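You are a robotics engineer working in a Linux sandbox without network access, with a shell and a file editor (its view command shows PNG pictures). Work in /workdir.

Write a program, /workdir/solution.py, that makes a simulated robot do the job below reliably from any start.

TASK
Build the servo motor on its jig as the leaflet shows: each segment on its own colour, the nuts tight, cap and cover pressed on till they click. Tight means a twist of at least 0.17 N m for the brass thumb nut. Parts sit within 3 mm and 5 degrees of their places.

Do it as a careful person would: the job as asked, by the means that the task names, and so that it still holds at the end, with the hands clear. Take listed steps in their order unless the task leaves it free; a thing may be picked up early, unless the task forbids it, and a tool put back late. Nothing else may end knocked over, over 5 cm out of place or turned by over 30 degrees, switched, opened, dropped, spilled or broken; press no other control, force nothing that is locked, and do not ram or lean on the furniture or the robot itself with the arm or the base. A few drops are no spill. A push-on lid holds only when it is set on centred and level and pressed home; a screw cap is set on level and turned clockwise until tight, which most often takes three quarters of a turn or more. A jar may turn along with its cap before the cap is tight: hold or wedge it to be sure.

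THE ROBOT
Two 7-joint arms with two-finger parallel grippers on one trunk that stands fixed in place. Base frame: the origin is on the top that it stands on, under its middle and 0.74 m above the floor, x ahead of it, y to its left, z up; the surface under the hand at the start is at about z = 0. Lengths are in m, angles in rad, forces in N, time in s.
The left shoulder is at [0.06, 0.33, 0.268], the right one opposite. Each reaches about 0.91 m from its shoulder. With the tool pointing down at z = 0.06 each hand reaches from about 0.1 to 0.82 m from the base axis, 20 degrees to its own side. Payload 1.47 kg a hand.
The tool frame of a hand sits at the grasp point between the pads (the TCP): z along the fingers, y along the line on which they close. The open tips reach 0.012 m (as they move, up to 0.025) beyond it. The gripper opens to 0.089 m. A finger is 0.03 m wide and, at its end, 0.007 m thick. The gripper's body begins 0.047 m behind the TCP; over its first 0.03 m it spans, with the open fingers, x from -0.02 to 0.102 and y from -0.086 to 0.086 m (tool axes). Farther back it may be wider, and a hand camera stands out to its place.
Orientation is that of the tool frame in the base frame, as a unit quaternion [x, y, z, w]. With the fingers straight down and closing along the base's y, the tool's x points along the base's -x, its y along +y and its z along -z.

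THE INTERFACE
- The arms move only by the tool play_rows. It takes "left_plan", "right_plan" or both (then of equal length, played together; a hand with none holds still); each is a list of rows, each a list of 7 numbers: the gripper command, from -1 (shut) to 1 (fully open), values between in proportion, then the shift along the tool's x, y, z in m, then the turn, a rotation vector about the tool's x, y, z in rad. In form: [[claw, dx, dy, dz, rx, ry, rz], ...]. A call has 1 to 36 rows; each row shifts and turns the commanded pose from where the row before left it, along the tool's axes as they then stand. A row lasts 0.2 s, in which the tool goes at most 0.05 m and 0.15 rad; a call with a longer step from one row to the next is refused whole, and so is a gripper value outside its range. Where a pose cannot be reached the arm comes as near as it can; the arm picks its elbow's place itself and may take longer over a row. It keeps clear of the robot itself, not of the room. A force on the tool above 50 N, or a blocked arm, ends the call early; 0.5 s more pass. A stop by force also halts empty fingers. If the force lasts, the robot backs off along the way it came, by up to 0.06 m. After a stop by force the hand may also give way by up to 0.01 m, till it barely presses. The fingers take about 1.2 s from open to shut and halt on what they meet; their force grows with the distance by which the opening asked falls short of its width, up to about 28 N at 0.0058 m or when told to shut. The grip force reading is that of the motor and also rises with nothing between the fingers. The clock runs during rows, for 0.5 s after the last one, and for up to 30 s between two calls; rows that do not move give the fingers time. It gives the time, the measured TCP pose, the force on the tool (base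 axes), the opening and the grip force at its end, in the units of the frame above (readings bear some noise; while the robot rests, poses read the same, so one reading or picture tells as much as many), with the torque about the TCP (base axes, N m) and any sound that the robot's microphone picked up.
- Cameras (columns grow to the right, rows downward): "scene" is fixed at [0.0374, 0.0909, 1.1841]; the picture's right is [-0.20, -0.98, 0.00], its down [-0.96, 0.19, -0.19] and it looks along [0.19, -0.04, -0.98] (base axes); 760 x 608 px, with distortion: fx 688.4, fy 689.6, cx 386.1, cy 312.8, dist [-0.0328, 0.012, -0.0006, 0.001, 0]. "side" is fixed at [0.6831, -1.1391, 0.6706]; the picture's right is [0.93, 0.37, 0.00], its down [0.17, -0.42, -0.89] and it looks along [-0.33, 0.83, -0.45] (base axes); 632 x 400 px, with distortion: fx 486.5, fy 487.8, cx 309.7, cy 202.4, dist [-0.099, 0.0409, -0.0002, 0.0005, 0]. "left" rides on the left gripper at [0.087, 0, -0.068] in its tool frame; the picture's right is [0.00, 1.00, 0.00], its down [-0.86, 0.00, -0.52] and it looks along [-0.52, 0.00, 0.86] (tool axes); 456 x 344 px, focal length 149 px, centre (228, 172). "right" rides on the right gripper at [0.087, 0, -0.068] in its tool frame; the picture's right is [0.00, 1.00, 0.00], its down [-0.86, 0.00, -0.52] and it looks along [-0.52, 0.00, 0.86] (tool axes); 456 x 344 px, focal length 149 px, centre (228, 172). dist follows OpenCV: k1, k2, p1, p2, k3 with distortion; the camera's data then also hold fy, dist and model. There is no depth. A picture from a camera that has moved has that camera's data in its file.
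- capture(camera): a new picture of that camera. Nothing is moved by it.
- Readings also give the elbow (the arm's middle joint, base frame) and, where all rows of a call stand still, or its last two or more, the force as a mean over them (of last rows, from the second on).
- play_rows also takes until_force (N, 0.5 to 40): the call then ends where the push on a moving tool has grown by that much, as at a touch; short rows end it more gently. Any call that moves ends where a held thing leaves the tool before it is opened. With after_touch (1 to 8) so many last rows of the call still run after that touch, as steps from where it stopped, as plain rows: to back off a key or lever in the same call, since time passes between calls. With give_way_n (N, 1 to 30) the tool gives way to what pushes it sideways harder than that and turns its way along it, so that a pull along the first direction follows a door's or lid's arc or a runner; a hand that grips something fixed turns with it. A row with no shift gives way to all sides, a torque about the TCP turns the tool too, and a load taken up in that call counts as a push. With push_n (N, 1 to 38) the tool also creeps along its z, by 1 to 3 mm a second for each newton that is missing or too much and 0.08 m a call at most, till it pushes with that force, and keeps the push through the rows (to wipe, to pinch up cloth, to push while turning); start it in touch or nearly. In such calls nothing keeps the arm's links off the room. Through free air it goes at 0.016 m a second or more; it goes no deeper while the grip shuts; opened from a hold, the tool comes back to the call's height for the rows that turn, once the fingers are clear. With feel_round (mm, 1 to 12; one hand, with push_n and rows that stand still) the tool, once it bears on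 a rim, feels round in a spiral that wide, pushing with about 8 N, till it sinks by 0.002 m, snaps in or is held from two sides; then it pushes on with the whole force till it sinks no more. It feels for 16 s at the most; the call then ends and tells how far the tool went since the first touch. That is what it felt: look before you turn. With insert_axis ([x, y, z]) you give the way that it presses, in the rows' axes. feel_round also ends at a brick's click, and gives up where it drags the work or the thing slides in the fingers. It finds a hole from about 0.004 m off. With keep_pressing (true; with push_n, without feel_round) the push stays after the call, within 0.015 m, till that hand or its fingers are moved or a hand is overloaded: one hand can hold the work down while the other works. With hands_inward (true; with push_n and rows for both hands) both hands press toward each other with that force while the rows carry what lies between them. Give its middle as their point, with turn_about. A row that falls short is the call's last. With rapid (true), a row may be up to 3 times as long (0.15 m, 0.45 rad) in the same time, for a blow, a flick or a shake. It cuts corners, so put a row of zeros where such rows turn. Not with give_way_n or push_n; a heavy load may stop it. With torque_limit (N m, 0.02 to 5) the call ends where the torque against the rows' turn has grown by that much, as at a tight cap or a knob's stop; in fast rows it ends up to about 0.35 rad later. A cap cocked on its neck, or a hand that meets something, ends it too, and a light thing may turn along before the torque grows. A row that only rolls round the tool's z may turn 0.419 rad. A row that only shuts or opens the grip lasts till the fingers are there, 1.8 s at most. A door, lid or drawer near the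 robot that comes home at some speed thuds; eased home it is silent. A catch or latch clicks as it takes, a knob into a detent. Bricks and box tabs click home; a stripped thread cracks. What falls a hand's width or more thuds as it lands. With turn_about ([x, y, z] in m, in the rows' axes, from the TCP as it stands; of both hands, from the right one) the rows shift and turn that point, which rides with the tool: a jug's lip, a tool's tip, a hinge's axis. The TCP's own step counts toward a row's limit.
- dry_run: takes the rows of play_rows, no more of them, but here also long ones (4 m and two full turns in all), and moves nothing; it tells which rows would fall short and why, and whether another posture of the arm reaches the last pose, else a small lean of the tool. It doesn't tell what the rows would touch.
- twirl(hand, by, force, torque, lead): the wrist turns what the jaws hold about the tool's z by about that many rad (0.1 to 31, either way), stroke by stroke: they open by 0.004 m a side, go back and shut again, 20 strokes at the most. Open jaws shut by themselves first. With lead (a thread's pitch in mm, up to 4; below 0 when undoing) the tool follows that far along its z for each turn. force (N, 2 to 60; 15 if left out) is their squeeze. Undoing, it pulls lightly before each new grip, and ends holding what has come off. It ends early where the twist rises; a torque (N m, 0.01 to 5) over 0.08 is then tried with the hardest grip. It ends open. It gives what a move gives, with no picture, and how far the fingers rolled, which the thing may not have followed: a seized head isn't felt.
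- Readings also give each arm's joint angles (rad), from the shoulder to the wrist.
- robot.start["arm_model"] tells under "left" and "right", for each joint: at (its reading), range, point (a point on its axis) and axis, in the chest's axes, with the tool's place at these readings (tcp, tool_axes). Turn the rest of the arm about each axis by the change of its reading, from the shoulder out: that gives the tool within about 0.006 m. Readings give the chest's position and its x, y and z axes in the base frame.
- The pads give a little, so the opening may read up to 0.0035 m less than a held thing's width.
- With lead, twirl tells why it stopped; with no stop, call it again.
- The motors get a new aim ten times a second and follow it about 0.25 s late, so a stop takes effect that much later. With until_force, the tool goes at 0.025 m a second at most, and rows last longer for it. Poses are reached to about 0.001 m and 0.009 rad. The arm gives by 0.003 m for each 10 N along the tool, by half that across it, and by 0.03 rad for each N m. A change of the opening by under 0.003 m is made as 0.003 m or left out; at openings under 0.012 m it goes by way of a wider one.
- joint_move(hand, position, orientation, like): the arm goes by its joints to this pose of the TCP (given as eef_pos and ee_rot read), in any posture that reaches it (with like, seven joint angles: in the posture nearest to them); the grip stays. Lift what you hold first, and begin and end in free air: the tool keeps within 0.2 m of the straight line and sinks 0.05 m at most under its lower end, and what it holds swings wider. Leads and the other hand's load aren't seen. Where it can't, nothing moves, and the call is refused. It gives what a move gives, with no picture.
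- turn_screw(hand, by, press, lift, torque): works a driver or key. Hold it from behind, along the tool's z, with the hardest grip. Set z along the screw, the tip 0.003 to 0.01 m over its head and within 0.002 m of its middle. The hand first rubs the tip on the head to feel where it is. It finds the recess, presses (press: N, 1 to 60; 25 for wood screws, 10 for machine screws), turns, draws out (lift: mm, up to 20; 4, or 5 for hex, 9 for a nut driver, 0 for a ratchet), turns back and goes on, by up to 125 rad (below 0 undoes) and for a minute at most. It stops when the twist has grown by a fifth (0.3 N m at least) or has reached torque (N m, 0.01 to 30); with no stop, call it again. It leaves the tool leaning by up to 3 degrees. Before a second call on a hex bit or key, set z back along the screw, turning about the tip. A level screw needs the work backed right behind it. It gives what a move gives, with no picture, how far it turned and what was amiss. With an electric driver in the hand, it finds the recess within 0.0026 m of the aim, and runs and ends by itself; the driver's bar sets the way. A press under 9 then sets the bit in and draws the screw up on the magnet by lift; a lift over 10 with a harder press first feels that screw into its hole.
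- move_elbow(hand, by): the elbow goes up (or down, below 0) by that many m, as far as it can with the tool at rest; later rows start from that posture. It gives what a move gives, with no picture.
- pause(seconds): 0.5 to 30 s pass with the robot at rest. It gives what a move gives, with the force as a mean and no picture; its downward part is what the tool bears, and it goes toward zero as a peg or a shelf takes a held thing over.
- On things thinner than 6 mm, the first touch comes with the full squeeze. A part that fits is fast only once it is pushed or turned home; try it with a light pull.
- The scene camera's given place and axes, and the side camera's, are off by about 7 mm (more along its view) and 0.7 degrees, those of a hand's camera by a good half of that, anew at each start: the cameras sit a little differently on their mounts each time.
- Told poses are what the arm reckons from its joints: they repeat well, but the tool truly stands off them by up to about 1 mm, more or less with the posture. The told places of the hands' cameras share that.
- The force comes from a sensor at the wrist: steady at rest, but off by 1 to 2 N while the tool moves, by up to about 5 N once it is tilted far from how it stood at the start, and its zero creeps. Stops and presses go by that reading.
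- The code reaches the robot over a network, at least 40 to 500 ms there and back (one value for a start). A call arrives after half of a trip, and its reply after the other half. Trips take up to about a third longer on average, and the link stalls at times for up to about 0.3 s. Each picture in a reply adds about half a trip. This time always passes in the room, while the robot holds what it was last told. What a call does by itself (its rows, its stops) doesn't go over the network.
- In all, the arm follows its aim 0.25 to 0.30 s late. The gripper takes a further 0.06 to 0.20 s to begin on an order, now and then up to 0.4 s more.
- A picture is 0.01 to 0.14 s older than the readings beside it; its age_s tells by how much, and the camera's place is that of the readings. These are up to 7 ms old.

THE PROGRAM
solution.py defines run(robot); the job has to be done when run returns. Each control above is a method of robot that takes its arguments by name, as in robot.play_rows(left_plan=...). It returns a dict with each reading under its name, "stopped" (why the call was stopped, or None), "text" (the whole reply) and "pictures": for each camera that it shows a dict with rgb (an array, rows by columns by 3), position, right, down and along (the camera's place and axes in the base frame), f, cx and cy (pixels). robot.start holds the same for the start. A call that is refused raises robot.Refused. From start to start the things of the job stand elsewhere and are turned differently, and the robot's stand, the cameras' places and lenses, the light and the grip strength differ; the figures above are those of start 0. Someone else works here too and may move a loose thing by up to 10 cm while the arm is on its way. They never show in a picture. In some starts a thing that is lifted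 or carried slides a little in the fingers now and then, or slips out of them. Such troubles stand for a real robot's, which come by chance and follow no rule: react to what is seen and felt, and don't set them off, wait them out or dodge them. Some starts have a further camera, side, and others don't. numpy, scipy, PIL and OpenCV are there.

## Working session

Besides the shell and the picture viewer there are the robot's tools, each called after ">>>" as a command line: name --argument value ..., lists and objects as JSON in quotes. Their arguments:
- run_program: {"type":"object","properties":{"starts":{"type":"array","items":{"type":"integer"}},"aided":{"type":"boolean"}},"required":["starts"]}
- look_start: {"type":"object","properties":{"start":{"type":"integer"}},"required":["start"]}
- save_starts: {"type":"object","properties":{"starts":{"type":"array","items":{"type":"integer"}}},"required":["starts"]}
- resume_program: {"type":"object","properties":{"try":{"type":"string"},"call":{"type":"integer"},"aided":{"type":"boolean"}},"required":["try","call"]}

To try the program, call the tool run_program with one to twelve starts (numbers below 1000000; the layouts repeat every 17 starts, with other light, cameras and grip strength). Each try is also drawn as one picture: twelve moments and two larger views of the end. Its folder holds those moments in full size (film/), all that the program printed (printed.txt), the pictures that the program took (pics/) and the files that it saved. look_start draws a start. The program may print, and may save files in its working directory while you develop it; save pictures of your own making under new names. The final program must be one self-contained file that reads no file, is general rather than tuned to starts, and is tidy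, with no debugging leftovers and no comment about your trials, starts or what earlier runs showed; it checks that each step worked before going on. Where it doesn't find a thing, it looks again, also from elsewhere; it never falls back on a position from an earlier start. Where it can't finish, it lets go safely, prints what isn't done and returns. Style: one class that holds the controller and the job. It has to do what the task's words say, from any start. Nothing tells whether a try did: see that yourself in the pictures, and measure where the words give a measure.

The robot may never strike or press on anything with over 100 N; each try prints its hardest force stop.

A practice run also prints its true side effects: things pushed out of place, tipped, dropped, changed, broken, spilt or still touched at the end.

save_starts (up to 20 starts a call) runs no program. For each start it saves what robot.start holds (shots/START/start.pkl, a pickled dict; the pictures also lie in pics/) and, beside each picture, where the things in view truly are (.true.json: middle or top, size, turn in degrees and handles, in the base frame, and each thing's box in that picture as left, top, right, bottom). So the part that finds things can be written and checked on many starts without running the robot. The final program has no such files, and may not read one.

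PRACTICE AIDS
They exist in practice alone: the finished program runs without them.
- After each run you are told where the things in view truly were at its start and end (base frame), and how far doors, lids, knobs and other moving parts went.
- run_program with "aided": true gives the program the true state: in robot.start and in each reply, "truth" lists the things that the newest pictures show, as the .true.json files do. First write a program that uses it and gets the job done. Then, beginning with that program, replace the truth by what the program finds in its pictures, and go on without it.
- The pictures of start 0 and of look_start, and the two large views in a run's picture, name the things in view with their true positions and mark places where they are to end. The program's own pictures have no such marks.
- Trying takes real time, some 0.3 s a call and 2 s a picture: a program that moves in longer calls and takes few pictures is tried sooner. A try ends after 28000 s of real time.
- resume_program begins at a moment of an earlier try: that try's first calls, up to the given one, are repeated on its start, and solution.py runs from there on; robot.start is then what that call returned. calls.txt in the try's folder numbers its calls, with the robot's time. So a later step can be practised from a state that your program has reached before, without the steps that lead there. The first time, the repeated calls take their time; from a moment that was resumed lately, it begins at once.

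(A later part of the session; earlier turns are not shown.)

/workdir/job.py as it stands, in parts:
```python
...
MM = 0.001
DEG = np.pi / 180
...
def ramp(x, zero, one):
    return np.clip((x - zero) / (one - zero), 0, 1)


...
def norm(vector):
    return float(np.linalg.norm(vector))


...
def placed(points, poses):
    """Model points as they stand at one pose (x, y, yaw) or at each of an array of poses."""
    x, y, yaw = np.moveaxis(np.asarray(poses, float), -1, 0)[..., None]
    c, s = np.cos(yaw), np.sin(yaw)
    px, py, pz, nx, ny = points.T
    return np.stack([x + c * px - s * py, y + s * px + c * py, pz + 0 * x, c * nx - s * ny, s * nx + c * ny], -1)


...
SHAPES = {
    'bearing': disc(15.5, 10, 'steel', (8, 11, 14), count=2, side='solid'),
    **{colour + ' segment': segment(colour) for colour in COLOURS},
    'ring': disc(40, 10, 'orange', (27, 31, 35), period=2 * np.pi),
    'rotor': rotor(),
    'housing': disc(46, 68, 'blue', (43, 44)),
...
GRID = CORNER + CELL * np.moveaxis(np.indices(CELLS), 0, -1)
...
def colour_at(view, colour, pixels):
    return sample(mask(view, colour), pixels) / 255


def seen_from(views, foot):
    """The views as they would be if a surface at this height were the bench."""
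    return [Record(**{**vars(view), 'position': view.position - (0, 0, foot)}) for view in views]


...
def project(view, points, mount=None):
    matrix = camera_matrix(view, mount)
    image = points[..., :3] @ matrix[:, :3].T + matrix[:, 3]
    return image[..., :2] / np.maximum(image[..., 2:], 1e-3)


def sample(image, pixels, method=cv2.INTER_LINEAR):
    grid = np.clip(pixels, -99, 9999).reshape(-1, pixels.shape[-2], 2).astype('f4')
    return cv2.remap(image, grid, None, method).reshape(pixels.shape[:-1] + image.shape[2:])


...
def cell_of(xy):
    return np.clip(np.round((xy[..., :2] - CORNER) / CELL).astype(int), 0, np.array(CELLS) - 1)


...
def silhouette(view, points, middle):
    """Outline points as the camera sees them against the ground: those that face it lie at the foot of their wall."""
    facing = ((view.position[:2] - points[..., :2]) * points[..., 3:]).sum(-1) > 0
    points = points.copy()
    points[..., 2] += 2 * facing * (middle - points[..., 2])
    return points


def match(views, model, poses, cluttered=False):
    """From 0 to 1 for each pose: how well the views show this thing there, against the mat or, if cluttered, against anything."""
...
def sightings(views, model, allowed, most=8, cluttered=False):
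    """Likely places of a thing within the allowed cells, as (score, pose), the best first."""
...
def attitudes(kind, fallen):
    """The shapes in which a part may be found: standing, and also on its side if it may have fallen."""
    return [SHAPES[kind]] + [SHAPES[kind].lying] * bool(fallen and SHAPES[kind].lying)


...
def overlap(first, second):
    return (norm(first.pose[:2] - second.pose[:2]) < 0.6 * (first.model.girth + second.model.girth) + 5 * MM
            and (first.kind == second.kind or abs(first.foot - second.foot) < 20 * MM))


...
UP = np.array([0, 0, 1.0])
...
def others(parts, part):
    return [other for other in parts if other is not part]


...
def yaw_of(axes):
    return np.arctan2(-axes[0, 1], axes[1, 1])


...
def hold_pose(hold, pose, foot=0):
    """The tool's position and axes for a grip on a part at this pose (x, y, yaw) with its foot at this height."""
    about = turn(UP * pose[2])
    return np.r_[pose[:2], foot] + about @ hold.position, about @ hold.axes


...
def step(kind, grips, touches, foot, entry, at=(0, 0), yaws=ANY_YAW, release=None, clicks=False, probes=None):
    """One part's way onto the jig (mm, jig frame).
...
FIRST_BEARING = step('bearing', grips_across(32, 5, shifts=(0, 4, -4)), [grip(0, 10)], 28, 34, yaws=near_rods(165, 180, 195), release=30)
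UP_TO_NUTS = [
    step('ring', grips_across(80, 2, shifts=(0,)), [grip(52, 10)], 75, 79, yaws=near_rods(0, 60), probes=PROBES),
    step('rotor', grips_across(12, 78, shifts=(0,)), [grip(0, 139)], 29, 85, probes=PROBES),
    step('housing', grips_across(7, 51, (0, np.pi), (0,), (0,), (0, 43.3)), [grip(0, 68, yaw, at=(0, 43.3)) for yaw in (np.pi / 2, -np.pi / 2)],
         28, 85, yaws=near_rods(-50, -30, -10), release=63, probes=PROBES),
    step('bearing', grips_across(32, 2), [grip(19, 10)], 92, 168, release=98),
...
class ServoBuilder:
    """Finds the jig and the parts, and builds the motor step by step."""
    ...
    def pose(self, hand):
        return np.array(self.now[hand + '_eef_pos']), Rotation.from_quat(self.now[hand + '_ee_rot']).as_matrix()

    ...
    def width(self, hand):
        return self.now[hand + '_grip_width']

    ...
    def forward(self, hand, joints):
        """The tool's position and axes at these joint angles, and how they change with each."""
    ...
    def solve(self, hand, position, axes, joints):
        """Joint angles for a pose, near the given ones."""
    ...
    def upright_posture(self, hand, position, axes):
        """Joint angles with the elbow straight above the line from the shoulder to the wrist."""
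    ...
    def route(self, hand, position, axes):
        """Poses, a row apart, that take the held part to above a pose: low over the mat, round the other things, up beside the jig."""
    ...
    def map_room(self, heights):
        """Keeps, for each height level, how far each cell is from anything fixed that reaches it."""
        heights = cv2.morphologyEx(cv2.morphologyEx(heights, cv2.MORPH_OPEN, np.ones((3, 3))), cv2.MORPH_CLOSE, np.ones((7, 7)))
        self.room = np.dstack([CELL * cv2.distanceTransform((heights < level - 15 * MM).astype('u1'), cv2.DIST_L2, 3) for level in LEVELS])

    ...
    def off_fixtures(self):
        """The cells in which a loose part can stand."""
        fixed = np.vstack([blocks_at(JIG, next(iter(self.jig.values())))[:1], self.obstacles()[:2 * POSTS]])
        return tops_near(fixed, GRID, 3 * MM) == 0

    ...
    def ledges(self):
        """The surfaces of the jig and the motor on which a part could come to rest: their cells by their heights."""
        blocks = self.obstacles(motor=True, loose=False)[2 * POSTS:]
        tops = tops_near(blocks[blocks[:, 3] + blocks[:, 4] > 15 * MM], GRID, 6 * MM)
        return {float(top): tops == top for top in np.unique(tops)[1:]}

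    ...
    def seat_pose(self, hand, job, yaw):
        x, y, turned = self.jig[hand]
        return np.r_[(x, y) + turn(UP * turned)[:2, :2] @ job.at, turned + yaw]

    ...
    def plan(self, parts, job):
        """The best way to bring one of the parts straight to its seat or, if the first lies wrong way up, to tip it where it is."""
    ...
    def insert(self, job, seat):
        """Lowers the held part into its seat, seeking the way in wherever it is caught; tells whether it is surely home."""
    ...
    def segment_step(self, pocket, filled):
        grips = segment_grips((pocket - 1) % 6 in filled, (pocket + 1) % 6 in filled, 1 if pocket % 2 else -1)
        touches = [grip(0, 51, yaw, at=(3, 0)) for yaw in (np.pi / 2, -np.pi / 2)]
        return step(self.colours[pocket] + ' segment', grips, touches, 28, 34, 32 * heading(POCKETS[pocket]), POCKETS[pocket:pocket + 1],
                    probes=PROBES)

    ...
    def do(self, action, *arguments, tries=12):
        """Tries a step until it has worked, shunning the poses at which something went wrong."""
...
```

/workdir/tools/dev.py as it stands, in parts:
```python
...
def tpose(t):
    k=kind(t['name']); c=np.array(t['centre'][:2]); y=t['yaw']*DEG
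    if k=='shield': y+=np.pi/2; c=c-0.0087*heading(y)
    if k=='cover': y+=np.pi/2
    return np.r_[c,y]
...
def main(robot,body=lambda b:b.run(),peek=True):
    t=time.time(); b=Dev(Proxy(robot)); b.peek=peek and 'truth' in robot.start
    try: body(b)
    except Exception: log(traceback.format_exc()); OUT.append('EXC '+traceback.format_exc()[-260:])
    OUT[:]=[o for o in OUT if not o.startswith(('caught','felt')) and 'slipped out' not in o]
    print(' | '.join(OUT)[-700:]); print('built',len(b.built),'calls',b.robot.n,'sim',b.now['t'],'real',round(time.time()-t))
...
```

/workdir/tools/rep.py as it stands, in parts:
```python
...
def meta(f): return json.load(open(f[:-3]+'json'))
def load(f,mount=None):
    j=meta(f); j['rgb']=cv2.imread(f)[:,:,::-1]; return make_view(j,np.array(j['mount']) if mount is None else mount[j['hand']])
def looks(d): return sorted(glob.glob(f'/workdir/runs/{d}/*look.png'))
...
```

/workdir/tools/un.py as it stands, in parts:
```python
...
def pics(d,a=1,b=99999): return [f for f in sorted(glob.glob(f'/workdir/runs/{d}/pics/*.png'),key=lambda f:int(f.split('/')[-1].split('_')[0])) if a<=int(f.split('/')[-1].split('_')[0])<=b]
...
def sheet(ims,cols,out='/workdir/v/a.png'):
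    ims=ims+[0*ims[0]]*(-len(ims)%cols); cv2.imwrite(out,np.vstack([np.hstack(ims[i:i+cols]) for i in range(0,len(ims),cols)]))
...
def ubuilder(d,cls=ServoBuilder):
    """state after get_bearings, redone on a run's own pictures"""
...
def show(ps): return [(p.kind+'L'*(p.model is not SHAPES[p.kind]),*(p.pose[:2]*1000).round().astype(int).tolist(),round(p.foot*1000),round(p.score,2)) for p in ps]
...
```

```bash
cd /workdir && python3 - <<'E'
import sys; sys.path.insert(0,'tools')
from un import *
d='052_start5114'
C=[l.split() for l in open(f'runs/{d}/calls.txt')]
caps=[c for c in C if c[3]=='capture']; ps=pics(d)
print(len(caps),len(ps))
for c,f in zip(caps,ps):
    p=np.array(json.load(open(f[:-3]+'json'))['position'])*1000
    if int(c[0])>330: print(f"{c[0]}@{float(c[1]):.0f}:{f.split('/')[-1][:5]}({p[0]:.0f},{p[1]:.0f},{p[2]:.0f})",end=' ')
E
ls runs/052_start5114/film; cat runs/052_start5114/printed.txt
```

```text
61 61
336@637:384_r(104,-120,190) 366@699:415_l(131,120,134) 394@760:445_r(571,-404,148) 511@928:566_r(330,108,149) 536@981:592_r(268,-464,135) 564@1152:622_r(83,-470,135) 587@1196:645_r(120,-82,167) 596@1218:655_r(120,-81,183) 610@1249:669_l(169,-157,408) 613@1253:672_l(143,-152,268) 615@1256:674_l(130,-109,269) 618@1263:678_l(191,-140,409) 621@1271:681_l(112,-71,145) 659@1460:721_r(142,-233,155) 764@1939:830_r(357,-354,131) 791@1992:858_r(209,-299,132) 809@2030:876_r(229,-392,144) 827@2066:895_r(193,114,136) 851@2119:919_l(251,457,93) 00_0s.png
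01_47s.png
02_93s.png
03_165s.png
04_261s.png
05_409s.png
06_666s.png
07_823s.png
08_1074s.png
09_1371s.png
10_1764s.png
11_2160s.png
the green segment slipped out of the fingers
the shield does not go into its place
the right arm was stopped: stopped in row 6 (right hand): the force on the tool passed its limit at 50 N (the readings are from after the stop); the commanded pose is now the measured one
the fingers met something on their way to the nut
```

```bash
cd /workdir && sed -n 394,512p runs/052_start5114/calls.txt | awk '{printf "%s@%.1f%s ",$1,$2,($4=="play_rows"?"":substr($4,1,1))}'; python3 - <<'E'
import sys; sys.path.insert(0,'tools')
from un import *
d='052_start5114'
ims=[cv2.resize(cv2.imread(f'runs/{d}/film/{n}'),(600,480)) for n in ('07_823s.png','08_1074s.png')]
ims+=[cv2.resize(cv2.imread(f),(600,480)) for f in pics(d,445,445)+pics(d,566,566)]
sheet(ims,2)
E
```

```text
394@759.6c 395@761.5 396@763.3j 397@764.3 398@766.6 399@768.6 400@769.7 401@771.0 402@779.9 403@780.8 404@781.7 405@783.5 406@791.5 407@795.2 408@796.1 409@797.0 410@798.5 411@799.6 412@800.5 413@802.0 414@802.9 415@804.0 416@805.5 417@806.4 418@807.5 419@809.2 420@810.9 421@812.0 422@813.6 423@814.5 424@815.5 425@817.1 426@818.0 427@819.1 428@820.7 429@821.6 430@822.6 431@824.2 432@825.1 433@826.0 434@827.6 435@828.5 436@829.6 437@831.2 438@832.1 439@833.2 440@834.7 441@835.6 442@836.7 443@838.4 444@839.3 445@840.4 446@842.0 447@842.9 448@844.0 449@845.6 450@846.5 451@847.3 452@848.9 453@849.8 454@850.9 455@852.5 456@853.4 457@854.5 458@856.1 459@857.0 460@858.1 461@859.5 462@860.4 463@861.5 464@863.1 465@864.0 466@865.1 467@866.6 468@867.5 469@868.6 470@870.1 471@871.0 472@872.3 473@873.8 474@874.7 475@876.0 476@877.6 477@878.5 478@879.8 479@881.4 480@882.3 481@883.8 482@885.5 483@886.4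 484@887.8 485@889.3 486@890.2 487@891.3 488@892.9 489@893.8 490@895.1 491@896.6 492@897.5 493@898.4 494@900.0 495@900.9 496@902.2 497@903.7 498@905.3 499@907.2 500@913.7 501@914.6 502@915.5 503@917.4 504@919.2 505@920.6 506@921.6 507@923.0 508@924.4 509@926.1j 510@927.4 511@927.6c 512@929.0 
```

View /workdir/v/a.png

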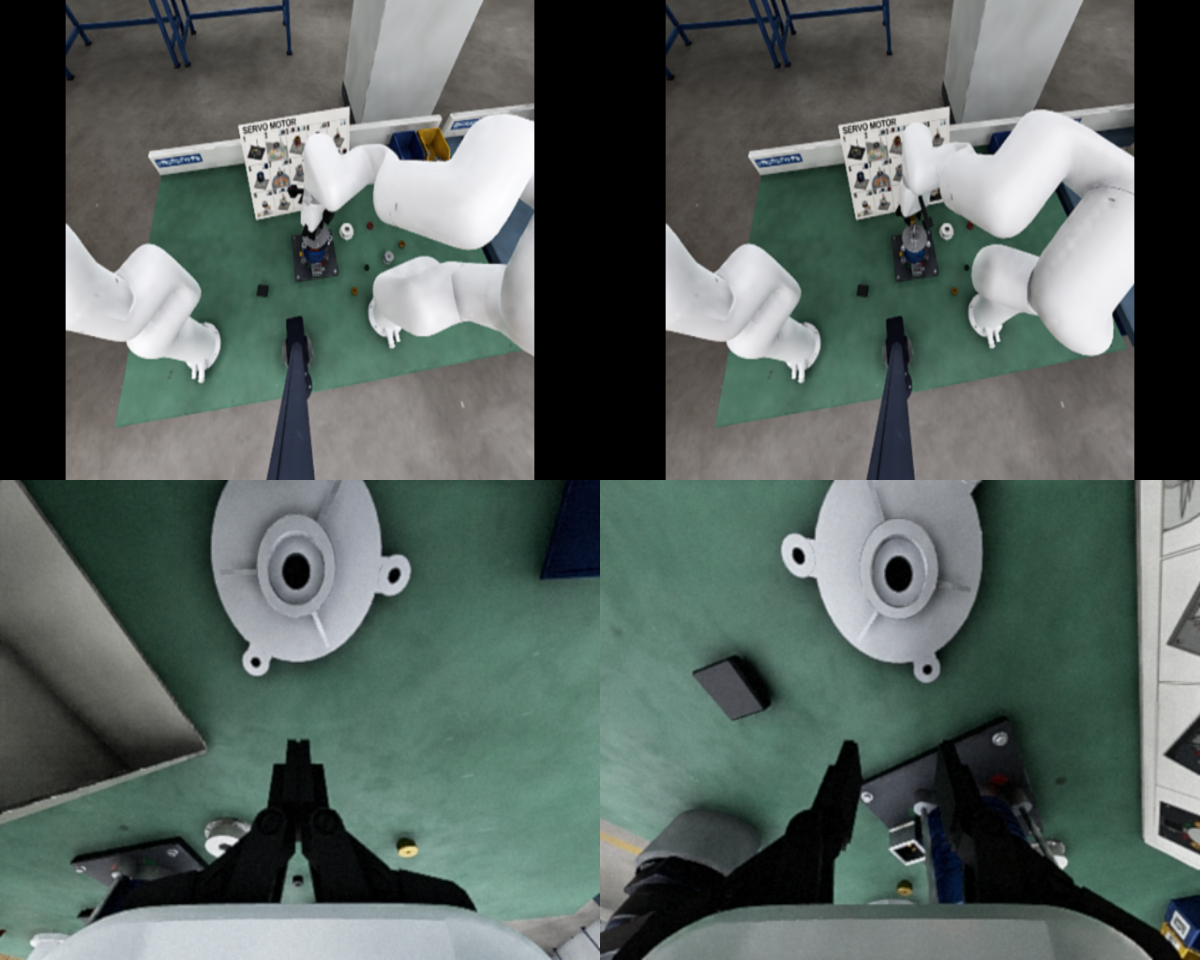

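```bash
cd /workdir && sed -n 584,662p runs/052_start5114/calls.txt | awk '{printf "%s@%.1f%s ",$1,$2,($4=="play_rows"?"":substr($4,1,1))}'; python3 - <<'E'
import sys; sys.path.insert(0,'tools')
from un import *
d='052_start5114'
b=ubuilder(d); print(show([p for p in b.loose if p.kind=='nut']))
ims=[cv2.imread(f) for n in (622,645,655,674,681,721) for f in pics(d,n,n)]
sheet(ims,3)
for n in (645,655): j=json.load(open(pics(d,n,n)[0][:-3]+'json')); print(j)
E
```

```text
584@1191.7 585@1193.6 586@1196.2j 587@1196.3c 588@1198.0 589@1201.6j 590@1202.5 591@1207.8 592@1208.9 593@1210.6 594@1214.2 595@1218.1j 596@1218.2c 597@1222.1 598@1223.3j 599@1224.8 600@1227.8 601@1232.7 602@1233.8 603@1235.3 604@1238.5 605@1240.7j 606@1242.9j 607@1245.2j 608@1247.5j 609@1248.8 610@1249.0c 611@1251.0j 612@1253.1 613@1253.2c 614@1255.8j 615@1256.0c 616@1258.3 617@1262.7j 618@1262.9c 619@1268.1j 620@1271.0 621@1271.1c 622@1272.9 623@1274.2 624@1277.8j 625@1279.1 626@1282.4 627@1283.9 628@1285.2 629@1286.5 630@1290.7 631@1291.6 632@1292.5 633@1293.8 634@1296.0 635@1297.0 636@1298.4 637@1299.7 638@1300.8 639@1302.0j 640@1302.9 641@1304.8 642@1371.3t 643@1431.8t 644@1433.1 645@1434.4 646@1435.9 647@1437.4j 648@1438.3 649@1440.0 650@1441.7 651@1443.0 652@1444.3 653@1446.7 654@1448.9j 655@1451.8j 656@1454.2j 657@1456.6j 658@1459.7 659@1459.8c 660@1461.6 661@1462.9 662@1466.9j [('nut', 269, -464, 0, 0.83), ('nut', 140, -234, 0, 0.77), ('nut', 83, -469, 0, 0.74)]
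{'position': [0.1202, -0.0816, 0.1666], 'right': [0.675, 0.7378, 0.0011], 'down': [0.63, -0.5772, 0.5196], 'along': [0.384, -0.35, -0.8544], 'f': 149.2, 'cx': 228.0, 'cy': 172.0, 'age_s': 0.019}
{'position': [0.1201, -0.0806, 0.1833], 'right': [0.4995, 0.8663, 0.002], 'down': [0.7414, -0.4286, 0.5164], 'along': [0.4483, -0.2565, -0.8563], 'f': 149.2, 'cx': 228.0, 'cy': 172.0, 'age_s': 0.03}
```

View /workdir/v/a.png

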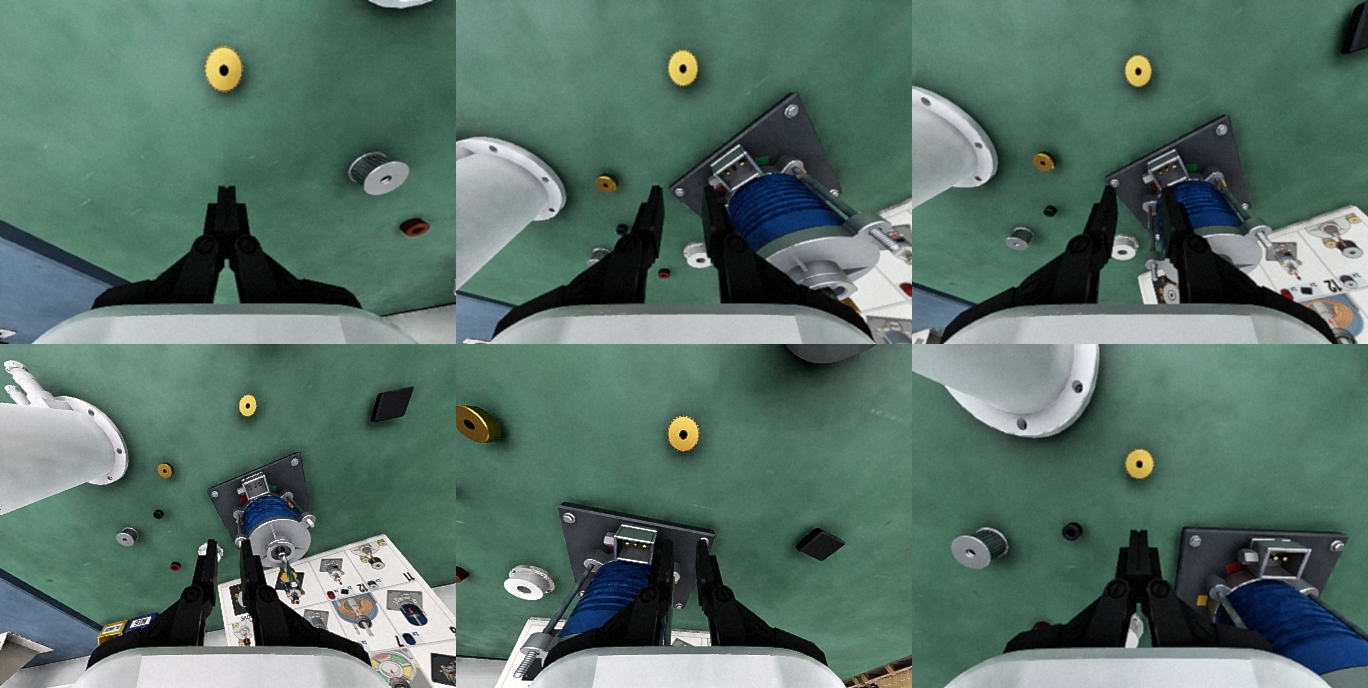

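```bash
cd /workdir && sed -n 556,586p runs/052_start5114/calls.txt | awk '{printf "%s@%.1f%s ",$1,$2,($4=="play_rows"?"":substr($4,1,1))}'; cat > solution.py <<'E'
import sys; sys.path.insert(0,'/workdir/tools')
import dev,un
from job import *
def body(b):
    o=un.ubuilder('052_start5114')
    b.jig,b.mounts,b.colours,b.room,b.loose=o.jig,o.mounts,o.colours,o.room,o.loose
    b.opening['right']=b.width('right'); b.active='right'
    def build(job):
        p=max((p for p in b.loose if p.kind==job.kind),key=lambda p:p.pose[0])
        b.loose=others(b.loose,p); p.pose=b.seat_pose('left',job,job.yaws[0]); p.foot=job.foot; p.job=job; b.built.append(p)
    for j in [FIRST_BEARING]+[b.segment_step(k,[]) for k in range(6)]+UP_TO_NUTS[:6]: build(j)
    b.do(b.fit,UP_TO_NUTS[6],tries=2)
def run(robot): dev.main(robot,body,peek=False)
E
```

```text
556@1136.8j 557@1138.5 558@1140.1 559@1141.4 560@1142.7 561@1146.4j 562@1150.0j 563@1151.7 564@1151.8c 565@1153.6 566@1154.5 567@1158.3j 568@1159.2 569@1161.8 570@1163.0 571@1164.2 572@1165.4 573@1174.4 574@1176.3 575@1177.8 576@1179.3 577@1182.2 578@1183.1 579@1184.0 580@1185.8 581@1188.0 582@1189.3 583@1190.4 584@1191.7 585@1193.6 586@1196.2j 
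```

>>> resume_program --try "052_start5114" --call 560 --aided true

```text
start 5114: the program ran to its end; ended at 1368 s after 55 calls; force stops 1, the hardest at 50 N; side effects: sm nut is still touched; picture: runs/054_start5114/film.png
truly, at the start (base frame, m): motor bearing middle [0.343, 0.197, 0.005], turned -10.0 degrees; motor bearing middle [0.131, 0.117, 0.005], turned 112.0 degrees; yellow stator segment middle [0.352, 0.036, 0.026], turned -113.0 degrees; green stator segment middle [0.21, 0.027, 0.026], turned 85.0 degrees; red stator segment middle [0.286, 0.148, 0.026], turned 143.0 degrees; yellow stator segment middle [0.337, 0.418, 0.026], turned -22.0 degrees; green stator segment middle [0.291, 0.06, 0.026], turned -157.0 degrees; red stator segment middle [0.094, 0.017, 0.026], turned -14.0 degrees; orange bus ring middle [0.488, 0.237, 0.005], turned -95.0 degrees; blue stator housing middle [0.102, -0.121, 0.034], turned 17.0 degrees; servo rotor middle [0.385, -0.033, 0.07], turned -18.0 degrees; front shield middle [0.567, -0.397, 0.014], turned 43.0 degrees; brown lip seal middle [0.357, -0.355, 0.005], turned 61.0 degrees; black shaft spacer middle [0.211, -0.3, 0.005], turned 130.0 degrees; toothed pulley middle [0.23, -0.393, 0.011], turned 8.0 degrees; brass thumb nut middle [0.142, -0.233, 0.007], turned 89.0 degrees
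truly, at the end (base frame, m): motor bearing middle [0.29, -0.1, 0.033], turned -99.0 degrees; motor bearing middle [0.29, -0.1, 0.097], turned 97.0 degrees; yellow stator segment middle [0.29, -0.131, 0.054], turned -89.0 degrees; green stator segment middle [0.263, -0.084, 0.054], turned 149.0 degrees; red stator segment middle [0.317, -0.084, 0.054], turned 30.0 degrees; yellow stator segment middle [0.29, -0.069, 0.054], turned 90.0 degrees; green stator segment middle [0.317, -0.115, 0.054], turned -30.0 degrees; red stator segment middle [0.263, -0.115, 0.054], turned -149.0 degrees; orange bus ring middle [0.29, -0.1, 0.08], turned -127.0 degrees; blue stator housing middle [0.29, -0.1, 0.062], turned -65.0 degrees; servo rotor middle [0.29, -0.1, 0.099], turned -33.0 degrees; front shield middle [0.286, -0.107, 0.106], turned 150.0 degrees; brown lip seal middle [0.357, -0.355, 0.005], turned 61.0 degrees; black shaft spacer middle [0.211, -0.3, 0.005], turned 130.0 degrees; toothed pulley middle [0.23, -0.393, 0.011], turned 8.0 degrees; brass thumb nut middle [0.142, -0.233, 0.007], turned 89.0 degrees
the right arm was stopped: stopped in row 7 (right hand): the force on the tool passed its limit at 50 N (the readings are from after the stop); the commanded pose is now the measured one | [put down nut]
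built 14 calls 55 sim 1367.5 real 231
```

```bash
cd /workdir && cut -c1-200 runs/054_start5114/log.txt | sed -n 1,45p
```

```text
## ==== STEP nut call 0
1 t=1158 joint r [ 336.  -388.2  183.6] y=154 w=0.0 F=[0.3, -0.6, 0.8]  [-0.2, -0.6, 0.0, 2.7, 0.0, 1.0, 0.2] [1065] 
2 t=1161 joint r [ 155.8 -515.5  167.8] y=-33 w=0.0 F=[0.2, -0.7, 0.9]  [-1.1, -1.0, 0.0, 2.9, 0.0, 1.2, 2.6] [1068] 
3 t=1163 play_ r [ 156.3 -515.8   67.9] y=-33 w=0.0 F=[0.2, -0.5, 0.9]   [1069] 
4 capture right
## take nut right cost 2.0 gripcost 1.8 seat [263.  -53.  280.1]
5 t=1165 play_ r [ 156.4 -515.8   68.6] y=-33 w=34.0 F=[0.2, -0.6, 1.1]   [1071] 
6 t=1166 play_ r [ 160.6 -523.9   68.1] y=-33 w=34.0 F=[0.3, -0.5, 1.0]   [1072] 
7 t=1169 joint r [  85.4 -479.2   68.2] y=105 w=34.0 F=[0.0, -0.6, 0.5]  [-1.4, -0.6, -0.0, 3.0, -0.0, 1.0, -0.0] [1074] 
8 t=1170 play_ r [  85.7 -479.    61.3] y=105 w=34.0 F=[-0.1, -0.8, 0.9]   [1075] 
9 t=1173 play_ r [  85.6 -479.6   30.4] y=105 w=34.0 F=[0.0, -0.7, 0.8] {'until_force': 6}  [1076] 
10 t=1174 play_ r [  85.7 -479.8   30.3] y=105 w=23.7 F=[0.0, -0.5, 0.7]   [1078] 
11 t=1175 play_ r [  85.6 -479.4   37. ] y=105 w=23.7 F=[0.2, -0.6, 0.4]   [1079] 
12 t=1176 play_ r [  85.3 -478.8   53.7] y=105 w=23.7 F=[0.3, -0.7, 0.1]   [1081] 
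13 t=1185 play_ r [ 124.6 -156.7  113. ] y=-161 w=23.7 F=[0.3, -0.8, 0.5]   [1092] 
14 t=1187 play_ r [ 121.1 -140.3   58.2] y=-156 w=23.7 F=[-1.6, -1.1, -0.6]   [1096] row 7: the force on the tool passed its limit at 50 N (the readings are from after the stop)
## the right arm was stopped: stopped in row 7 (right hand): the force on the tool passed its limit at 50 N (the readings are from after the stop); the commanded pose is now the measured one
15 t=1189 play_ r [ 121.4 -139.8   66.3] y=-156 w=23.7 F=[0.3, -0.9, 0.2]   [1099] 
16 t=1190 play_ r [ 121.5 -139.6  115.2] y=-156 w=23.7 F=[0.3, -0.6, 0.3]   [1101] 
17 t=1193 play_ r [128.1 -75.6  60.8] y=-150 w=23.7 F=[0.0, -1.0, 0.2]   [1105] 
18 t=1194 play_ r [128.  -75.6  60.7] y=-150 w=23.7 F=[-0.1, -0.9, 0.3]   [1106] 
19 t=1195 play_ r [128.  -75.6  60.7] y=-150 w=23.7 F=[-0.1, -0.8, 0.3]   [1107] 
20 t=1197 play_ r [127.7 -75.9  37.6] y=-150 w=23.7 F=[0.0, -0.4, 0.4] {'until_force': 6}  [1109] 
21 t=1199 play_ r [128.2 -75.6  30.2] y=-150 w=23.7 F=[0.1, -0.7, 1.1] {'until_force': 3}  [1112] row 6: TOUCH
22 t=1200 play_ r [128.2 -75.6  30.2] y=-150 w=29.5 F=[0.3, -0.7, 0.8]   [1113] 
23 t=1202 play_ r [127.8 -75.5  37. ] y=-150 w=29.5 F=[0.1, -0.9, 0.4]   [1114] 
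24 t=1203 play_ r [128.8 -75.2  62.5] y=-150 w=29.5 F=[0.1, -1.1, 0.5]   [1115] 
## ==== STEP nut call 24
25 t=1205 play_ r [128.7 -75.4 152.5] y=-150 w=29.5 F=[0.3, -0.6, 0.7]   [1116] 
26 t=1208 joint r [ 203.9 -103.3  152.4] y=-15 w=29.5 F=[0.2, -0.6, 0.8]  [1.0, -0.6, -0.0, 2.8, 0.0, 0.9, -1.9] [1118] 
27 t=1210 play_ r [ 204.1 -103.7   76.2] y=-15 w=29.5 F=[0.1, -0.8, 0.8]   [1119] 
28 capture right
## fallen nut call 28 upright [120.7 -79.9   0. ] foot 0  true None
## take nut right cost 1.3 gripcost 1.0 seat [263.  -53.  280.1]
29 t=1212 play_ r [ 204.2 -103.7   76.6] y=-15 w=33.6 F=[0.0, -1.0, 1.1]   [1121] 
30 t=1213 joint r [125.2 -81.3  76.4] y=-15 w=33.6 F=[0.1, -0.2, 0.4]  [1.3, -0.4, -0.1, 3.0, 0.3, 0.7, -1.9] [1122] 
31 t=1214 play_ r [125.2 -81.3  60.8] y=-15 w=33.6 F=[0.4, -0.9, 0.7]   [1123] 
32 t=1218 play_ r [125.4 -81.3  29.9] y=-15 w=33.6 F=[0.1, -0.8, 0.8] {'until_force': 6}  [1125] 
33 t=1219 play_ r [125.5 -81.3  29.9] y=-15 w=23.7 F=[0.1, -0.9, 0.9]   [1126] 
34 t=1220 play_ r [125.4 -81.6  36.5] y=-15 w=23.7 F=[0.2, -0.7, 0.1]   [1127] 
35 t=1222 play_ r [125.4 -81.4  53.6] y=-15 w=23.7 F=[-0.1, -0.7, 0.1]   [1129] 
36 t=1226 play_ r [264.6 -58.1 161.1] y=-80 w=23.7 F=[-0.3, -0.7, 0.3]   [1135] 
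37 t=1227 play_ r [264.1 -58.1 161. ] y=-80 w=23.7 F=[-0.2, -0.6, 0.4]   [1136] 
38 t=1228 play_ r [264.1 -58.1 161. ] y=-80 w=23.7 F=[-0.2, -0.7, 0.3]   [1136] 
39 t=1229 play_ r [264.1 -57.8 150.6] y=-80 w=23.7 F=[0.0, -0.7, 0.5] {'until_force': 6}  [1138] 
```

```bash
cd /workdir && cat > /tmp/r1.py <<'E'
import sys; sys.path.insert(0,'tools')
from un import *
b=ubuilder('052_start5114')
def build(job):
    p=max((p for p in b.loose if p.kind==job.kind),key=lambda p:p.pose[0])
    b.loose=others(b.loose,p); p.pose=b.seat_pose('left',job,job.yaws[0]); p.foot=job.foot; p.job=job; b.built.append(p)
for j in [FIRST_BEARING]+[b.segment_step(k,[]) for k in range(6)]+UP_TO_NUTS[:6]: build(j)
j=UP_TO_NUTS[6]; w=b.plan([p for p in b.loose if p.kind=='nut'],j); print(w.part.pose,w.cost,w.hand)
P,R=hold_pose(w.grip,w.part.pose+(0,0,w.turned)); b.loose=others(b.loose,w.part); b.held=Record(hand=w.hand,part=w.part,sag=0,grip=w.grip)
b.aims[w.hand]=(P+UP*.0235,R); b.now=dict(b.now,right_grip_width=.0237)
p2,r2=hold_pose(w.grip,w.seat,j.entry+8*MM)
q=b.upright_posture('right',*b.aims['right'])
for i,(p,r) in enumerate(b.route(w.hand,p2,r2)):
    q=b.solve('right',p,r,q); print(i,p*1000,round(yaw_of(r)/DEG),q, round(norm(b.forward('right',q)[0]-p)*1000)) if i>24 and i<50 else 0
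print(b.arms['right'].limits.T)
E
python3 /tmp/r1.py
```

```text
[ 0.1 -0.5  0. ] 2.2370916666989062 right
25 [ 227.1 -247.    44. ] 175 [-0.3 -0.4  0.8  2.9  0.5  0.9  0. ] 0
26 [ 211.2 -234.9   49.7] 175 [-0.3 -0.5  0.8  3.   0.6  1.   0. ] 0
27 [ 195.9 -223.3   58. ] 175 [-0.2 -0.6  0.7  3.   0.6  1.1  0.1] 0
28 [ 179.8 -209.5   58.8] 175 [-0.1 -0.7  0.8  3.   0.7  1.1  0.1] 0
29 [ 175.  -205.    82.4] 175 [-0.1 -0.8  0.7  3.   0.7  1.2  0.1] 0
30 [ 170.3 -200.5  106. ] 176 [-0.  -0.9  0.7  3.   0.7  1.4  0.2] 0
31 [ 160.  -191.2  117.1] 177 [ 0.  -0.9  0.7  2.9  0.7  1.4  0.2] 0
32 [ 147.1 -180.5  117.1] -178 [ 0.1 -0.9  0.7  2.9  0.7  1.4  0.2] 0
33 [ 137.6 -172.5  117.1] -172 [ 0.1 -0.9  0.7  2.9  0.7  1.4  0.1] 0
34 [ 130.1 -164.7  117.1] -166 [ 0.2 -0.9  0.8  2.9  0.7  1.4  0.1] 0
35 [ 125.  -156.4  112.8] -161 [ 0.2 -0.9  0.8  2.9  0.7  1.4  0.1] 0
36 [ 122.1 -149.2  103. ] -158 [ 0.2 -0.8  0.8  2.9  0.7  1.3  0. ] 0
37 [ 121.8 -146.8   90.7] -157 [ 0.2 -0.8  0.9  2.9  0.7  1.3  0. ] 0
38 [ 121.4 -144.5   78.4] -157 [ 0.2 -0.7  0.9  2.9  0.8  1.2  0. ] 0
39 [ 121.1 -142.2   66.2] -156 [ 0.2 -0.7  1.   2.9  0.8  1.2  0. ] 0
40 [ 120.7 -139.8   53.9] -156 [ 0.1 -0.6  1.   2.9  0.8  1.1  0. ] 0
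41 [ 120.3 -133.7   44. ] -155 [ 0.1 -0.5  1.1  2.9  0.8  1.   0. ] 0
42 [ 120.1 -111.9   44. ] -155 [ 0.1 -0.5  1.2  2.8  0.8  1.   0.1] 0
43 [121.7 -90.2  44. ] -155 [-0.  -0.4  1.2  2.8  0.7  1.   0.1] 0
44 [126.8 -69.1  44. ] -155 [-0.1 -0.3  1.4  2.7  0.7  0.9  0.2] 0
45 [132.1 -48.7  44. ] -153 [-0.3 -0.2  1.5  2.6  0.6  0.9  0.3] 0
46 [137.  -33.8  44. ] -149 [-0.6 -0.2  1.8  2.6  0.5  0.9  0.2] 0
47 [142.4 -23.9  44. ] -142 [-0.7 -0.3  1.9  2.5  0.5  0.9  0.1] 0
48 [148.2 -15.7  44. ] -136 [-0.8 -0.3  2.   2.5  0.5  1.   0. ] 0
49 [154.5  -8.3  44. ] -129 [-0.8 -0.3  2.   2.4  0.5  1.  -0.1] 0
[[-3.1 -2.  -3.1 -0.1 -3.1 -1.7 -3.1]
 [ 3.1  2.1  3.1  3.2  3.1  3.1  3.1]]
```

```bash
cd /workdir && cat > tools/bench.py <<'E'
"""all recorded searches for lost parts, with truth"""
import sys,re,glob,pickle,os; sys.path[:0]=['/workdir','/workdir/tools']
import rep,un,dev
from job import *
np.set_printoptions(precision=2,suppress=True,linewidth=200)
def fix(ps):
    for p in ps:
        p.model=SHAPES[p.kind] if abs(p.model.top-SHAPES[p.kind].top)<1e-6 and len(p.model.outline)==len(SHAPES[p.kind].outline) else SHAPES[p.kind].lying
        p.snags=0
    return ps
def cases():
    for f in sorted(glob.glob('/workdir/runs/04[78]*/log.txt')+glob.glob('/workdir/runs/05[15-9]*/log.txt')+glob.glob('/workdir/runs/06*/log.txt')):
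        d=f.split('/')[-2]; n=0; step=None; seen=set()
        for l in open(f):
            if l[0].isdigit(): n=int(l.split()[0])
            m=re.match(r'## ==== STEP (.*) call (\d+)',l)
            if m: step=m[1],int(m[2])
            m=re.match(r'## stock (\d+) ',l)
            if m and step and os.path.exists(f'/workdir/runs/{d}/state_{step[1]:04d}.pkl'):
                fs=[x for x in rep.looks(d) if int(x.split('/')[-1][:4])<=n][-int(m[1]):]
                kind=step[0]; T={}
                for x in fs:
                    for t in rep.meta(x)['truth']:
                        if dev.kind(t['name'])==kind: T[tuple(t['centre'])]=t
                key=(kind,len(fs)>5,tuple(sorted(T)))
                if key in seen: continue
                seen.add(key); yield d,n,kind,fs,step[1],list(T.values())
def setup(d,call):
    st=pickle.load(open(f'/workdir/runs/{d}/state_{call:04d}.pkl','rb'))
    b=ServoBuilder(Record(start=pickle.load(open(f"/workdir/shots/{int(d.split('start')[1])%17}/start.pkl",'rb')),Refused=KeyError))
    b.jig,b.mounts,b.loose,b.built=st['jig'],st['mounts'],fix(st['loose']),fix(st['built']); b.map_room(np.load(f'/workdir/runs/{d}/heights.npy').astype('f4')); return b
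def everything():
    for d,n,kind,fs,call,T in cases():
        b=setup(d,call); views=[rep.load(f,b.mounts) for f in fs]
        T=[t for t in T if not any(p.kind==kind and norm(p.pose[:2]-t['centre'][:2])<.006 and abs(p.foot-t['foot_top_z'][0])<.004 for p in b.built)]
        yield f'{d[:3]}_{d[9:]}_{n}',b,kind,views,[(dev.tpose(t)[:2],t['foot_top_z'][0],t['tilt']) for t in T]
    for d,kind,sets in (('052_start5113','yellow segment',[(288,298,(.45,-.042),0,90),(393,448,(.45,-.042),0,90)]),
        ('052_start5106','yellow segment',[(318,328,(.34,-.09),.028,25),(398,409,(.345,-.12),.012,70),(432,444,(.345,-.157),0,80),(512,524,(.346,-.169),0,90),(547,558,(.346,-.169),0,90),(564,614,(.346,-.169),0,90)]),
        ('052_start5111','nut',[(613,672,(.174,-.33),0,0)])):
        b=un.ubuilder(d); jobs=[FIRST_BEARING]+[b.segment_step(k,[]) for k in range(6)]+UP_TO_NUTS[:7]*(kind=='nut')
        for j in jobs:
            pose=b.seat_pose('left',j,j.yaws[0]); p=next(p for p in b.loose if p.kind==j.kind); b.loose=others(b.loose,p)
            if j.kind==kind!='nut' and (pose[1]-b.jig['left'][1]>0)==('5113' in d): continue
            p.pose,p.foot,p.job=pose,j.foot,j; b.built.append(p)
        b.loose=[p for p in b.loose if p.kind!=kind]; b.used=None
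        for a,c,xy,z,t in sets: yield f'{d[9:]}_{a}',b,kind,un.V(b,d,a,c),[(np.array(xy),z,t)]
E
cat > /tmp/b1.py <<'E'
import sys; sys.path.insert(0,'/workdir/tools')
from bench import *
import job,time
allc=[]
for name,b,kind,views,T in everything():
    t0=time.time()
    centre=np.mean([v.position[:2] for v in views],0); reg=np.linalg.norm(GRID-centre,axis=2)<(.25 if len(views)<6 else 9)
    om=cv2.dilate((b.room[...,0]>0).astype('u1'),np.ones((9,9)))>0
    T=[t for t in T if reg[tuple(cell_of(t[0]))]]
    out=[]
    for foot,cells in [(0,b.off_fixtures()&om),*b.ledges().items()]:
        for model in attitudes(kind,True):
            vs=seen_from(views,foot); poses=[p for c in ((True,) if foot else (True,False)) for s,p in sightings(vs,model,cells&reg,8,c)]
            for p in poses:
                th=Record(kind=kind,model=model,pose=p,foot=foot)
                if any(overlap(th,q) for q in b.built if q.kind==kind) or any(overlap(th,q) for q in b.loose if q.kind!=kind): continue
                per=[]
                outline=placed(model.outline,p[None])
                for v in vs:
                    dist=norm(v.position-np.r_[p[:2],0]); w=sample(v.weight,project(v,outline[0])).mean()/dist**2
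                    if w<.05: continue
                    e=silhouette(v,outline,model.middle); st=np.dstack([e[...,3:],0*e[...,:1]])*max(2*MM,1.4*dist/v.f)
                    o,i=project(v,e[...,:3]+st),project(v,e[...,:3]-st); o2=project(v,e[...,:3]+2.5*st)
                    c0=colour_at(v,'mat',o)-colour_at(v,'mat',i)
                    ch=np.linalg.norm(np.log((sample(v.rgb,o)+25)/(sample(v.rgb,i)+25)),axis=-1)
                    c1=np.maximum(c0,.7*ramp(ch,.2,.7)*colour_at(v,'solid',i))
                    cols=[colour_at(v,c,project(v,placed(pts,p[None]))).mean() for c,pts in model.marks]
                    per.append((w,np.clip(c0,0,1).mean(),np.clip(c1,0,1).mean(),np.prod(cols)**(1/len(cols)),colour_at(v,model.marks[0][0],o2).mean()))
                if not per: continue
                near=[t for t in T if norm(t[0]-p[:2])<.012+.3*model.girth]
                right=any(abs(t[1]-foot)<.009 and (45<t[2]<135)==(model is not SHAPES[kind]) and norm(t[0]-p[:2])<.009 for t in near)
                close=any(norm(t[0]-p[:2])<.045 for t in T)
                out.append(dict(pose=p,foot=foot,lying=model is not SHAPES[kind],per=np.array(per),right=right,close=close,room=float(b.room[tuple(cell_of(p))][0])))
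    allc.append((name,kind,len(views),T,out)); print(name,kind,len(out),round(time.time()-t0),end='; ',flush=True)
pickle.dump(allc,open('/tmp/b1.pkl','wb'))
E
timeout 570 python3 /tmp/b1.py 2>&1 | tail -c 600
```

```text
Traceback (most recent call last):
  File "/tmp/b1.py", line 34, in <module>
    allc.append((name,kind,len(views),T,out)); print(name,kind,len(out),round(time.time()-t0),end='; ',flush=True)
                                               ~~~~~^^^^^^^^^^^^^^^^^^^^^^^^^^^^^^^^^^^^^^^^^^^^^^^^^^^^^^^^^^^^^^
TypeError: say() got an unexpected keyword argument 'end'
```

```bash
cd /workdir && rm -f log.txt job_used.py heights.npy && sed -i 's/^import rep,un,dev/os.chdir("\/tmp"); import rep,un,dev,job; del job.print/' tools/bench.py && timeout 570 python3 /tmp/b1.py 2>&1 | tail -c 400
```

```text
20 1; 051_2048_395 shield 12 1; 051_2050_302 red segment 14 1; 051_2050_440 housing 31 1; 051_2056_357 ring 16 1; 051_2056_429 housing 27 1; 5113_288 yellow segment 34 2; 5113_393 yellow segment 39 4; 5106_318 yellow segment 17 2; 5106_398 yellow segment 33 2; 5106_432 yellow segment 43 2; 5106_512 yellow segment 44 2; 5106_547 yellow segment 37 2; 5106_564 yellow segment 35 5; 5111_613 nut 56 3; 
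```

```bash
cd /workdir && ls -la /tmp/b1.pkl && cat > /tmp/b2.py <<'E'
import pickle,numpy as np
A=pickle.load(open('/tmp/b1.pkl','rb'))
def ramp(x,a,b): return np.clip((x-a)/(b-a),0,1)
DARK=('spacer','cover','bearing','rotor','shield','pulley')
def score(c,kind,clut,bias,iso,room,ledge=.7):
    w,c0,c1,col,out=c['per'].T
    s=(c1 if clut or c['foot'] else c0)*col
    if iso and kind not in DARK: s=s*np.clip(1-iso*out,0,1)
    w=w*(bias+s)
    return (w*s).sum()/w.sum()*(ledge if c['foot'] else 1)*(ramp(c['room'],0,room) if room and not c['foot'] else 1)
if __name__=='__main__':
  for name,kind,n,T,out in A:
    row=[]
    for v in ((0,.25,0,0),(1,.25,1.5,.012),(1,1,1.5,.012)):
        sc=[score(c,kind,*v) for c in out]
        r=max([s for s,c in zip(sc,out) if c['right']],default=0); k=max([s for s,c in zip(sc,out) if c['close'] and not c['right']],default=0); g=max([s for s,c in zip(sc,out) if not c['close']],default=0)
        row.append(f'{r:.2f} {k:.2f} {g:.2f}')
    print(f'{name:14s}{kind[:8]:9s}{n:3d}',' | '.join(row),[(round(t[1]*1000),t[2]) for t in T])
E
python3 /tmp/b2.py
```

```text
-rw-r--r-- 1 agent agent 496460 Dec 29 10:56 /tmp/b1.pkl
047_2009_348  red segm   5 0.73 0.10 0.00 | 0.83 0.11 0.04 | 0.83 0.11 0.04 [(0, 0)]
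047_2009_555  nut        5 0.77 0.41 0.83 | 0.80 0.63 0.87 | 0.79 0.63 0.87 [(0, 0)]
047_2009_641  nut        5 0.77 0.60 0.33 | 0.85 0.37 0.28 | 0.85 0.37 0.26 [(0, 0)]
047_2009_665  nut        5 0.79 0.57 0.33 | 0.85 0.37 0.28 | 0.85 0.37 0.24 [(0, 0)]
047_2009_860  nut        5 0.00 0.00 0.69 | 0.00 0.00 0.84 | 0.00 0.00 0.84 []
047_2012_437  nut        5 0.00 0.00 0.81 | 0.00 0.00 0.83 | 0.00 0.00 0.83 []
047_2012_496  nut        5 0.60 0.49 0.34 | 0.79 0.39 0.34 | 0.79 0.39 0.34 [(0, 0)]
047_2012_550  nut        5 0.00 0.00 0.64 | 0.00 0.00 0.75 | 0.00 0.00 0.75 []
047_2015_302  red segm   4 0.93 0.12 0.00 | 0.94 0.12 0.00 | 0.94 0.12 0.00 [(0, 0)]
047_2015_336  red segm   4 0.91 0.13 0.00 | 0.92 0.13 0.00 | 0.92 0.13 0.00 [(0, 0)]
047_2015_431  rotor      5 0.65 0.29 0.24 | 0.75 0.41 0.24 | 0.74 0.40 0.24 [(0, 0)]
047_2018_166  green se   5 0.86 0.27 0.15 | 0.88 0.27 0.15 | 0.88 0.25 0.12 [(0, 0), (0, 0)]
048_2019_282  yellow s   5 0.63 0.41 0.24 | 0.79 0.48 0.23 | 0.79 0.44 0.19 [(7, 110), (0, 0)]
048_2019_439  yellow s   5 0.44 0.34 0.22 | 0.39 0.46 0.25 | 0.39 0.46 0.23 [(7, 110)]
048_2019_735  nut        5 0.71 0.64 0.36 | 0.83 0.65 0.39 | 0.83 0.65 0.32 [(-5, 90)]
048_2019_1049 cap        5 0.00 0.00 0.90 | 0.00 0.00 0.91 | 0.00 0.00 0.91 []
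048_2020_258  red segm   5 0.69 0.17 0.44 | 0.80 0.22 0.44 | 0.80 0.22 0.41 [(0, 0)]
048_2020_403  red segm  21 0.44 0.23 0.27 | 0.73 0.28 0.27 | 0.72 0.26 0.21 [(0, 0)]
048_2020_689  housing    4 0.75 0.11 0.03 | 0.82 0.16 0.03 | 0.82 0.16 0.03 [(0, 0)]
048_2021_154  red segm   5 0.84 0.11 0.28 | 0.88 0.14 0.28 | 0.88 0.13 0.22 [(0, 0), (0, 0)]
048_2021_415  bearing    5 0.74 0.37 0.42 | 0.76 0.58 0.42 | 0.76 0.58 0.40 [(0, 0)]
048_2021_494  nut        5 0.00 0.00 0.48 | 0.00 0.00 0.56 | 0.00 0.00 0.56 []
048_2021_624  nut        5 0.00 0.00 0.50 | 0.00 0.00 0.58 | 0.00 0.00 0.58 []
048_2023_132  green se   5 0.57 0.13 0.03 | 0.74 0.17 0.03 | 0.74 0.16 0.02 [(0, 0)]
048_2023_266  yellow s   5 0.13 0.28 0.21 | 0.00 0.13 0.25 | 0.00 0.12 0.20 [(-1, 147)]
048_2023_292  yellow s   5 0.00 0.16 0.12 | 0.00 0.10 0.15 | 0.00 0.10 0.12 [(-1, 143)]
048_2023_392  yellow s   5 0.13 0.16 0.22 | 0.00 0.11 0.25 | 0.00 0.11 0.24 [(-1, 143)]
048_2023_449  yellow s  21 0.12 0.19 0.24 | 0.00 0.13 0.21 | 0.00 0.10 0.15 [(-1, 143)]
048_2026_777  cover      5 0.00 0.00 0.60 | 0.00 0.00 0.78 | 0.00 0.00 0.76 []
051_2040_198  yellow s   5 0.63 0.14 0.39 | 0.84 0.17 0.39 | 0.84 0.16 0.39 [(0, 0)]
051_2040_247  green se   5 0.50 0.15 0.04 | 0.69 0.19 0.07 | 0.69 0.18 0.06 [(0, 0)]
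051_2040_385  ring       5 0.45 0.13 0.12 | 0.68 0.17 0.08 | 0.67 0.16 0.07 [(0, 0)]
051_2040_812  cover      5 0.00 0.00 0.79 | 0.00 0.00 0.85 | 0.00 0.00 0.85 []
051_2045_649  seal       5 0.88 0.43 0.00 | 0.90 0.25 0.00 | 0.90 0.25 0.00 [(0, 0)]
051_2045_719  seal       5 0.86 0.49 0.21 | 0.89 0.25 0.21 | 0.89 0.25 0.21 [(0, 0)]
051_2047_99   bearing    5 0.88 0.65 0.45 | 0.88 0.75 0.45 | 0.88 0.75 0.45 [(0, 0), (0, 0)]
051_2047_180  red segm   5 0.83 0.15 0.38 | 0.88 0.16 0.38 | 0.88 0.16 0.34 [(0, 0)]
051_2047_249  yellow s   5 0.41 0.32 0.20 | 0.55 0.36 0.19 | 0.55 0.35 0.19 [(0, 90)]
051_2047_292  yellow s   5 0.43 0.36 0.23 | 0.53 0.42 0.29 | 0.53 0.37 0.24 [(0, 90)]
051_2047_601  housing    5 0.87 0.12 0.01 | 0.88 0.15 0.02 | 0.88 0.15 0.02 [(0, 0)]
051_2048_395  shield     5 0.59 0.00 0.02 | 0.74 0.00 0.07 | 0.72 0.00 0.07 [(0, 0)]
051_2050_302  red segm   5 0.44 0.33 0.18 | 0.57 0.36 0.19 | 0.57 0.32 0.16 [(0, 90)]
051_2050_440  housing    5 0.86 0.15 0.02 | 0.87 0.16 0.03 | 0.85 0.16 0.03 [(0, 0)]
051_2056_357  ring       5 0.47 0.16 0.03 | 0.71 0.17 0.03 | 0.71 0.15 0.03 [(0, 0)]
051_2056_429  housing    5 0.83 0.16 0.02 | 0.85 0.21 0.02 | 0.85 0.20 0.02 [(0, 0)]
5113_288      yellow s   5 0.49 0.34 0.21 | 0.61 0.40 0.24 | 0.61 0.36 0.23 [(0, 90)]
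5113_393      yellow s  22 0.49 0.17 0.44 | 0.58 0.29 0.15 | 0.55 0.22 0.15 [(0, 90)]
5106_318      yellow s   5 0.00 0.45 0.13 | 0.00 0.44 0.13 | 0.00 0.44 0.10 [(28, 25)]
5106_398      yellow s   5 0.39 0.36 0.22 | 0.36 0.47 0.22 | 0.35 0.45 0.19 [(12, 70)]
5106_432      yellow s   5 0.26 0.31 0.28 | 0.54 0.49 0.28 | 0.54 0.46 0.20 [(0, 80)]
5106_512      yellow s   6 0.24 0.20 0.27 | 0.53 0.46 0.31 | 0.52 0.43 0.26 [(0, 90)]
5106_547      yellow s   5 0.20 0.23 0.21 | 0.51 0.39 0.22 | 0.49 0.36 0.22 [(0, 90)]
5106_564      yellow s  21 0.23 0.18 0.33 | 0.54 0.34 0.24 | 0.52 0.31 0.17 [(0, 90)]
5111_613      nut       21 0.71 0.48 0.36 | 0.78 0.65 0.23 | 0.78 0.64 0.16 [(0, 0)]
```

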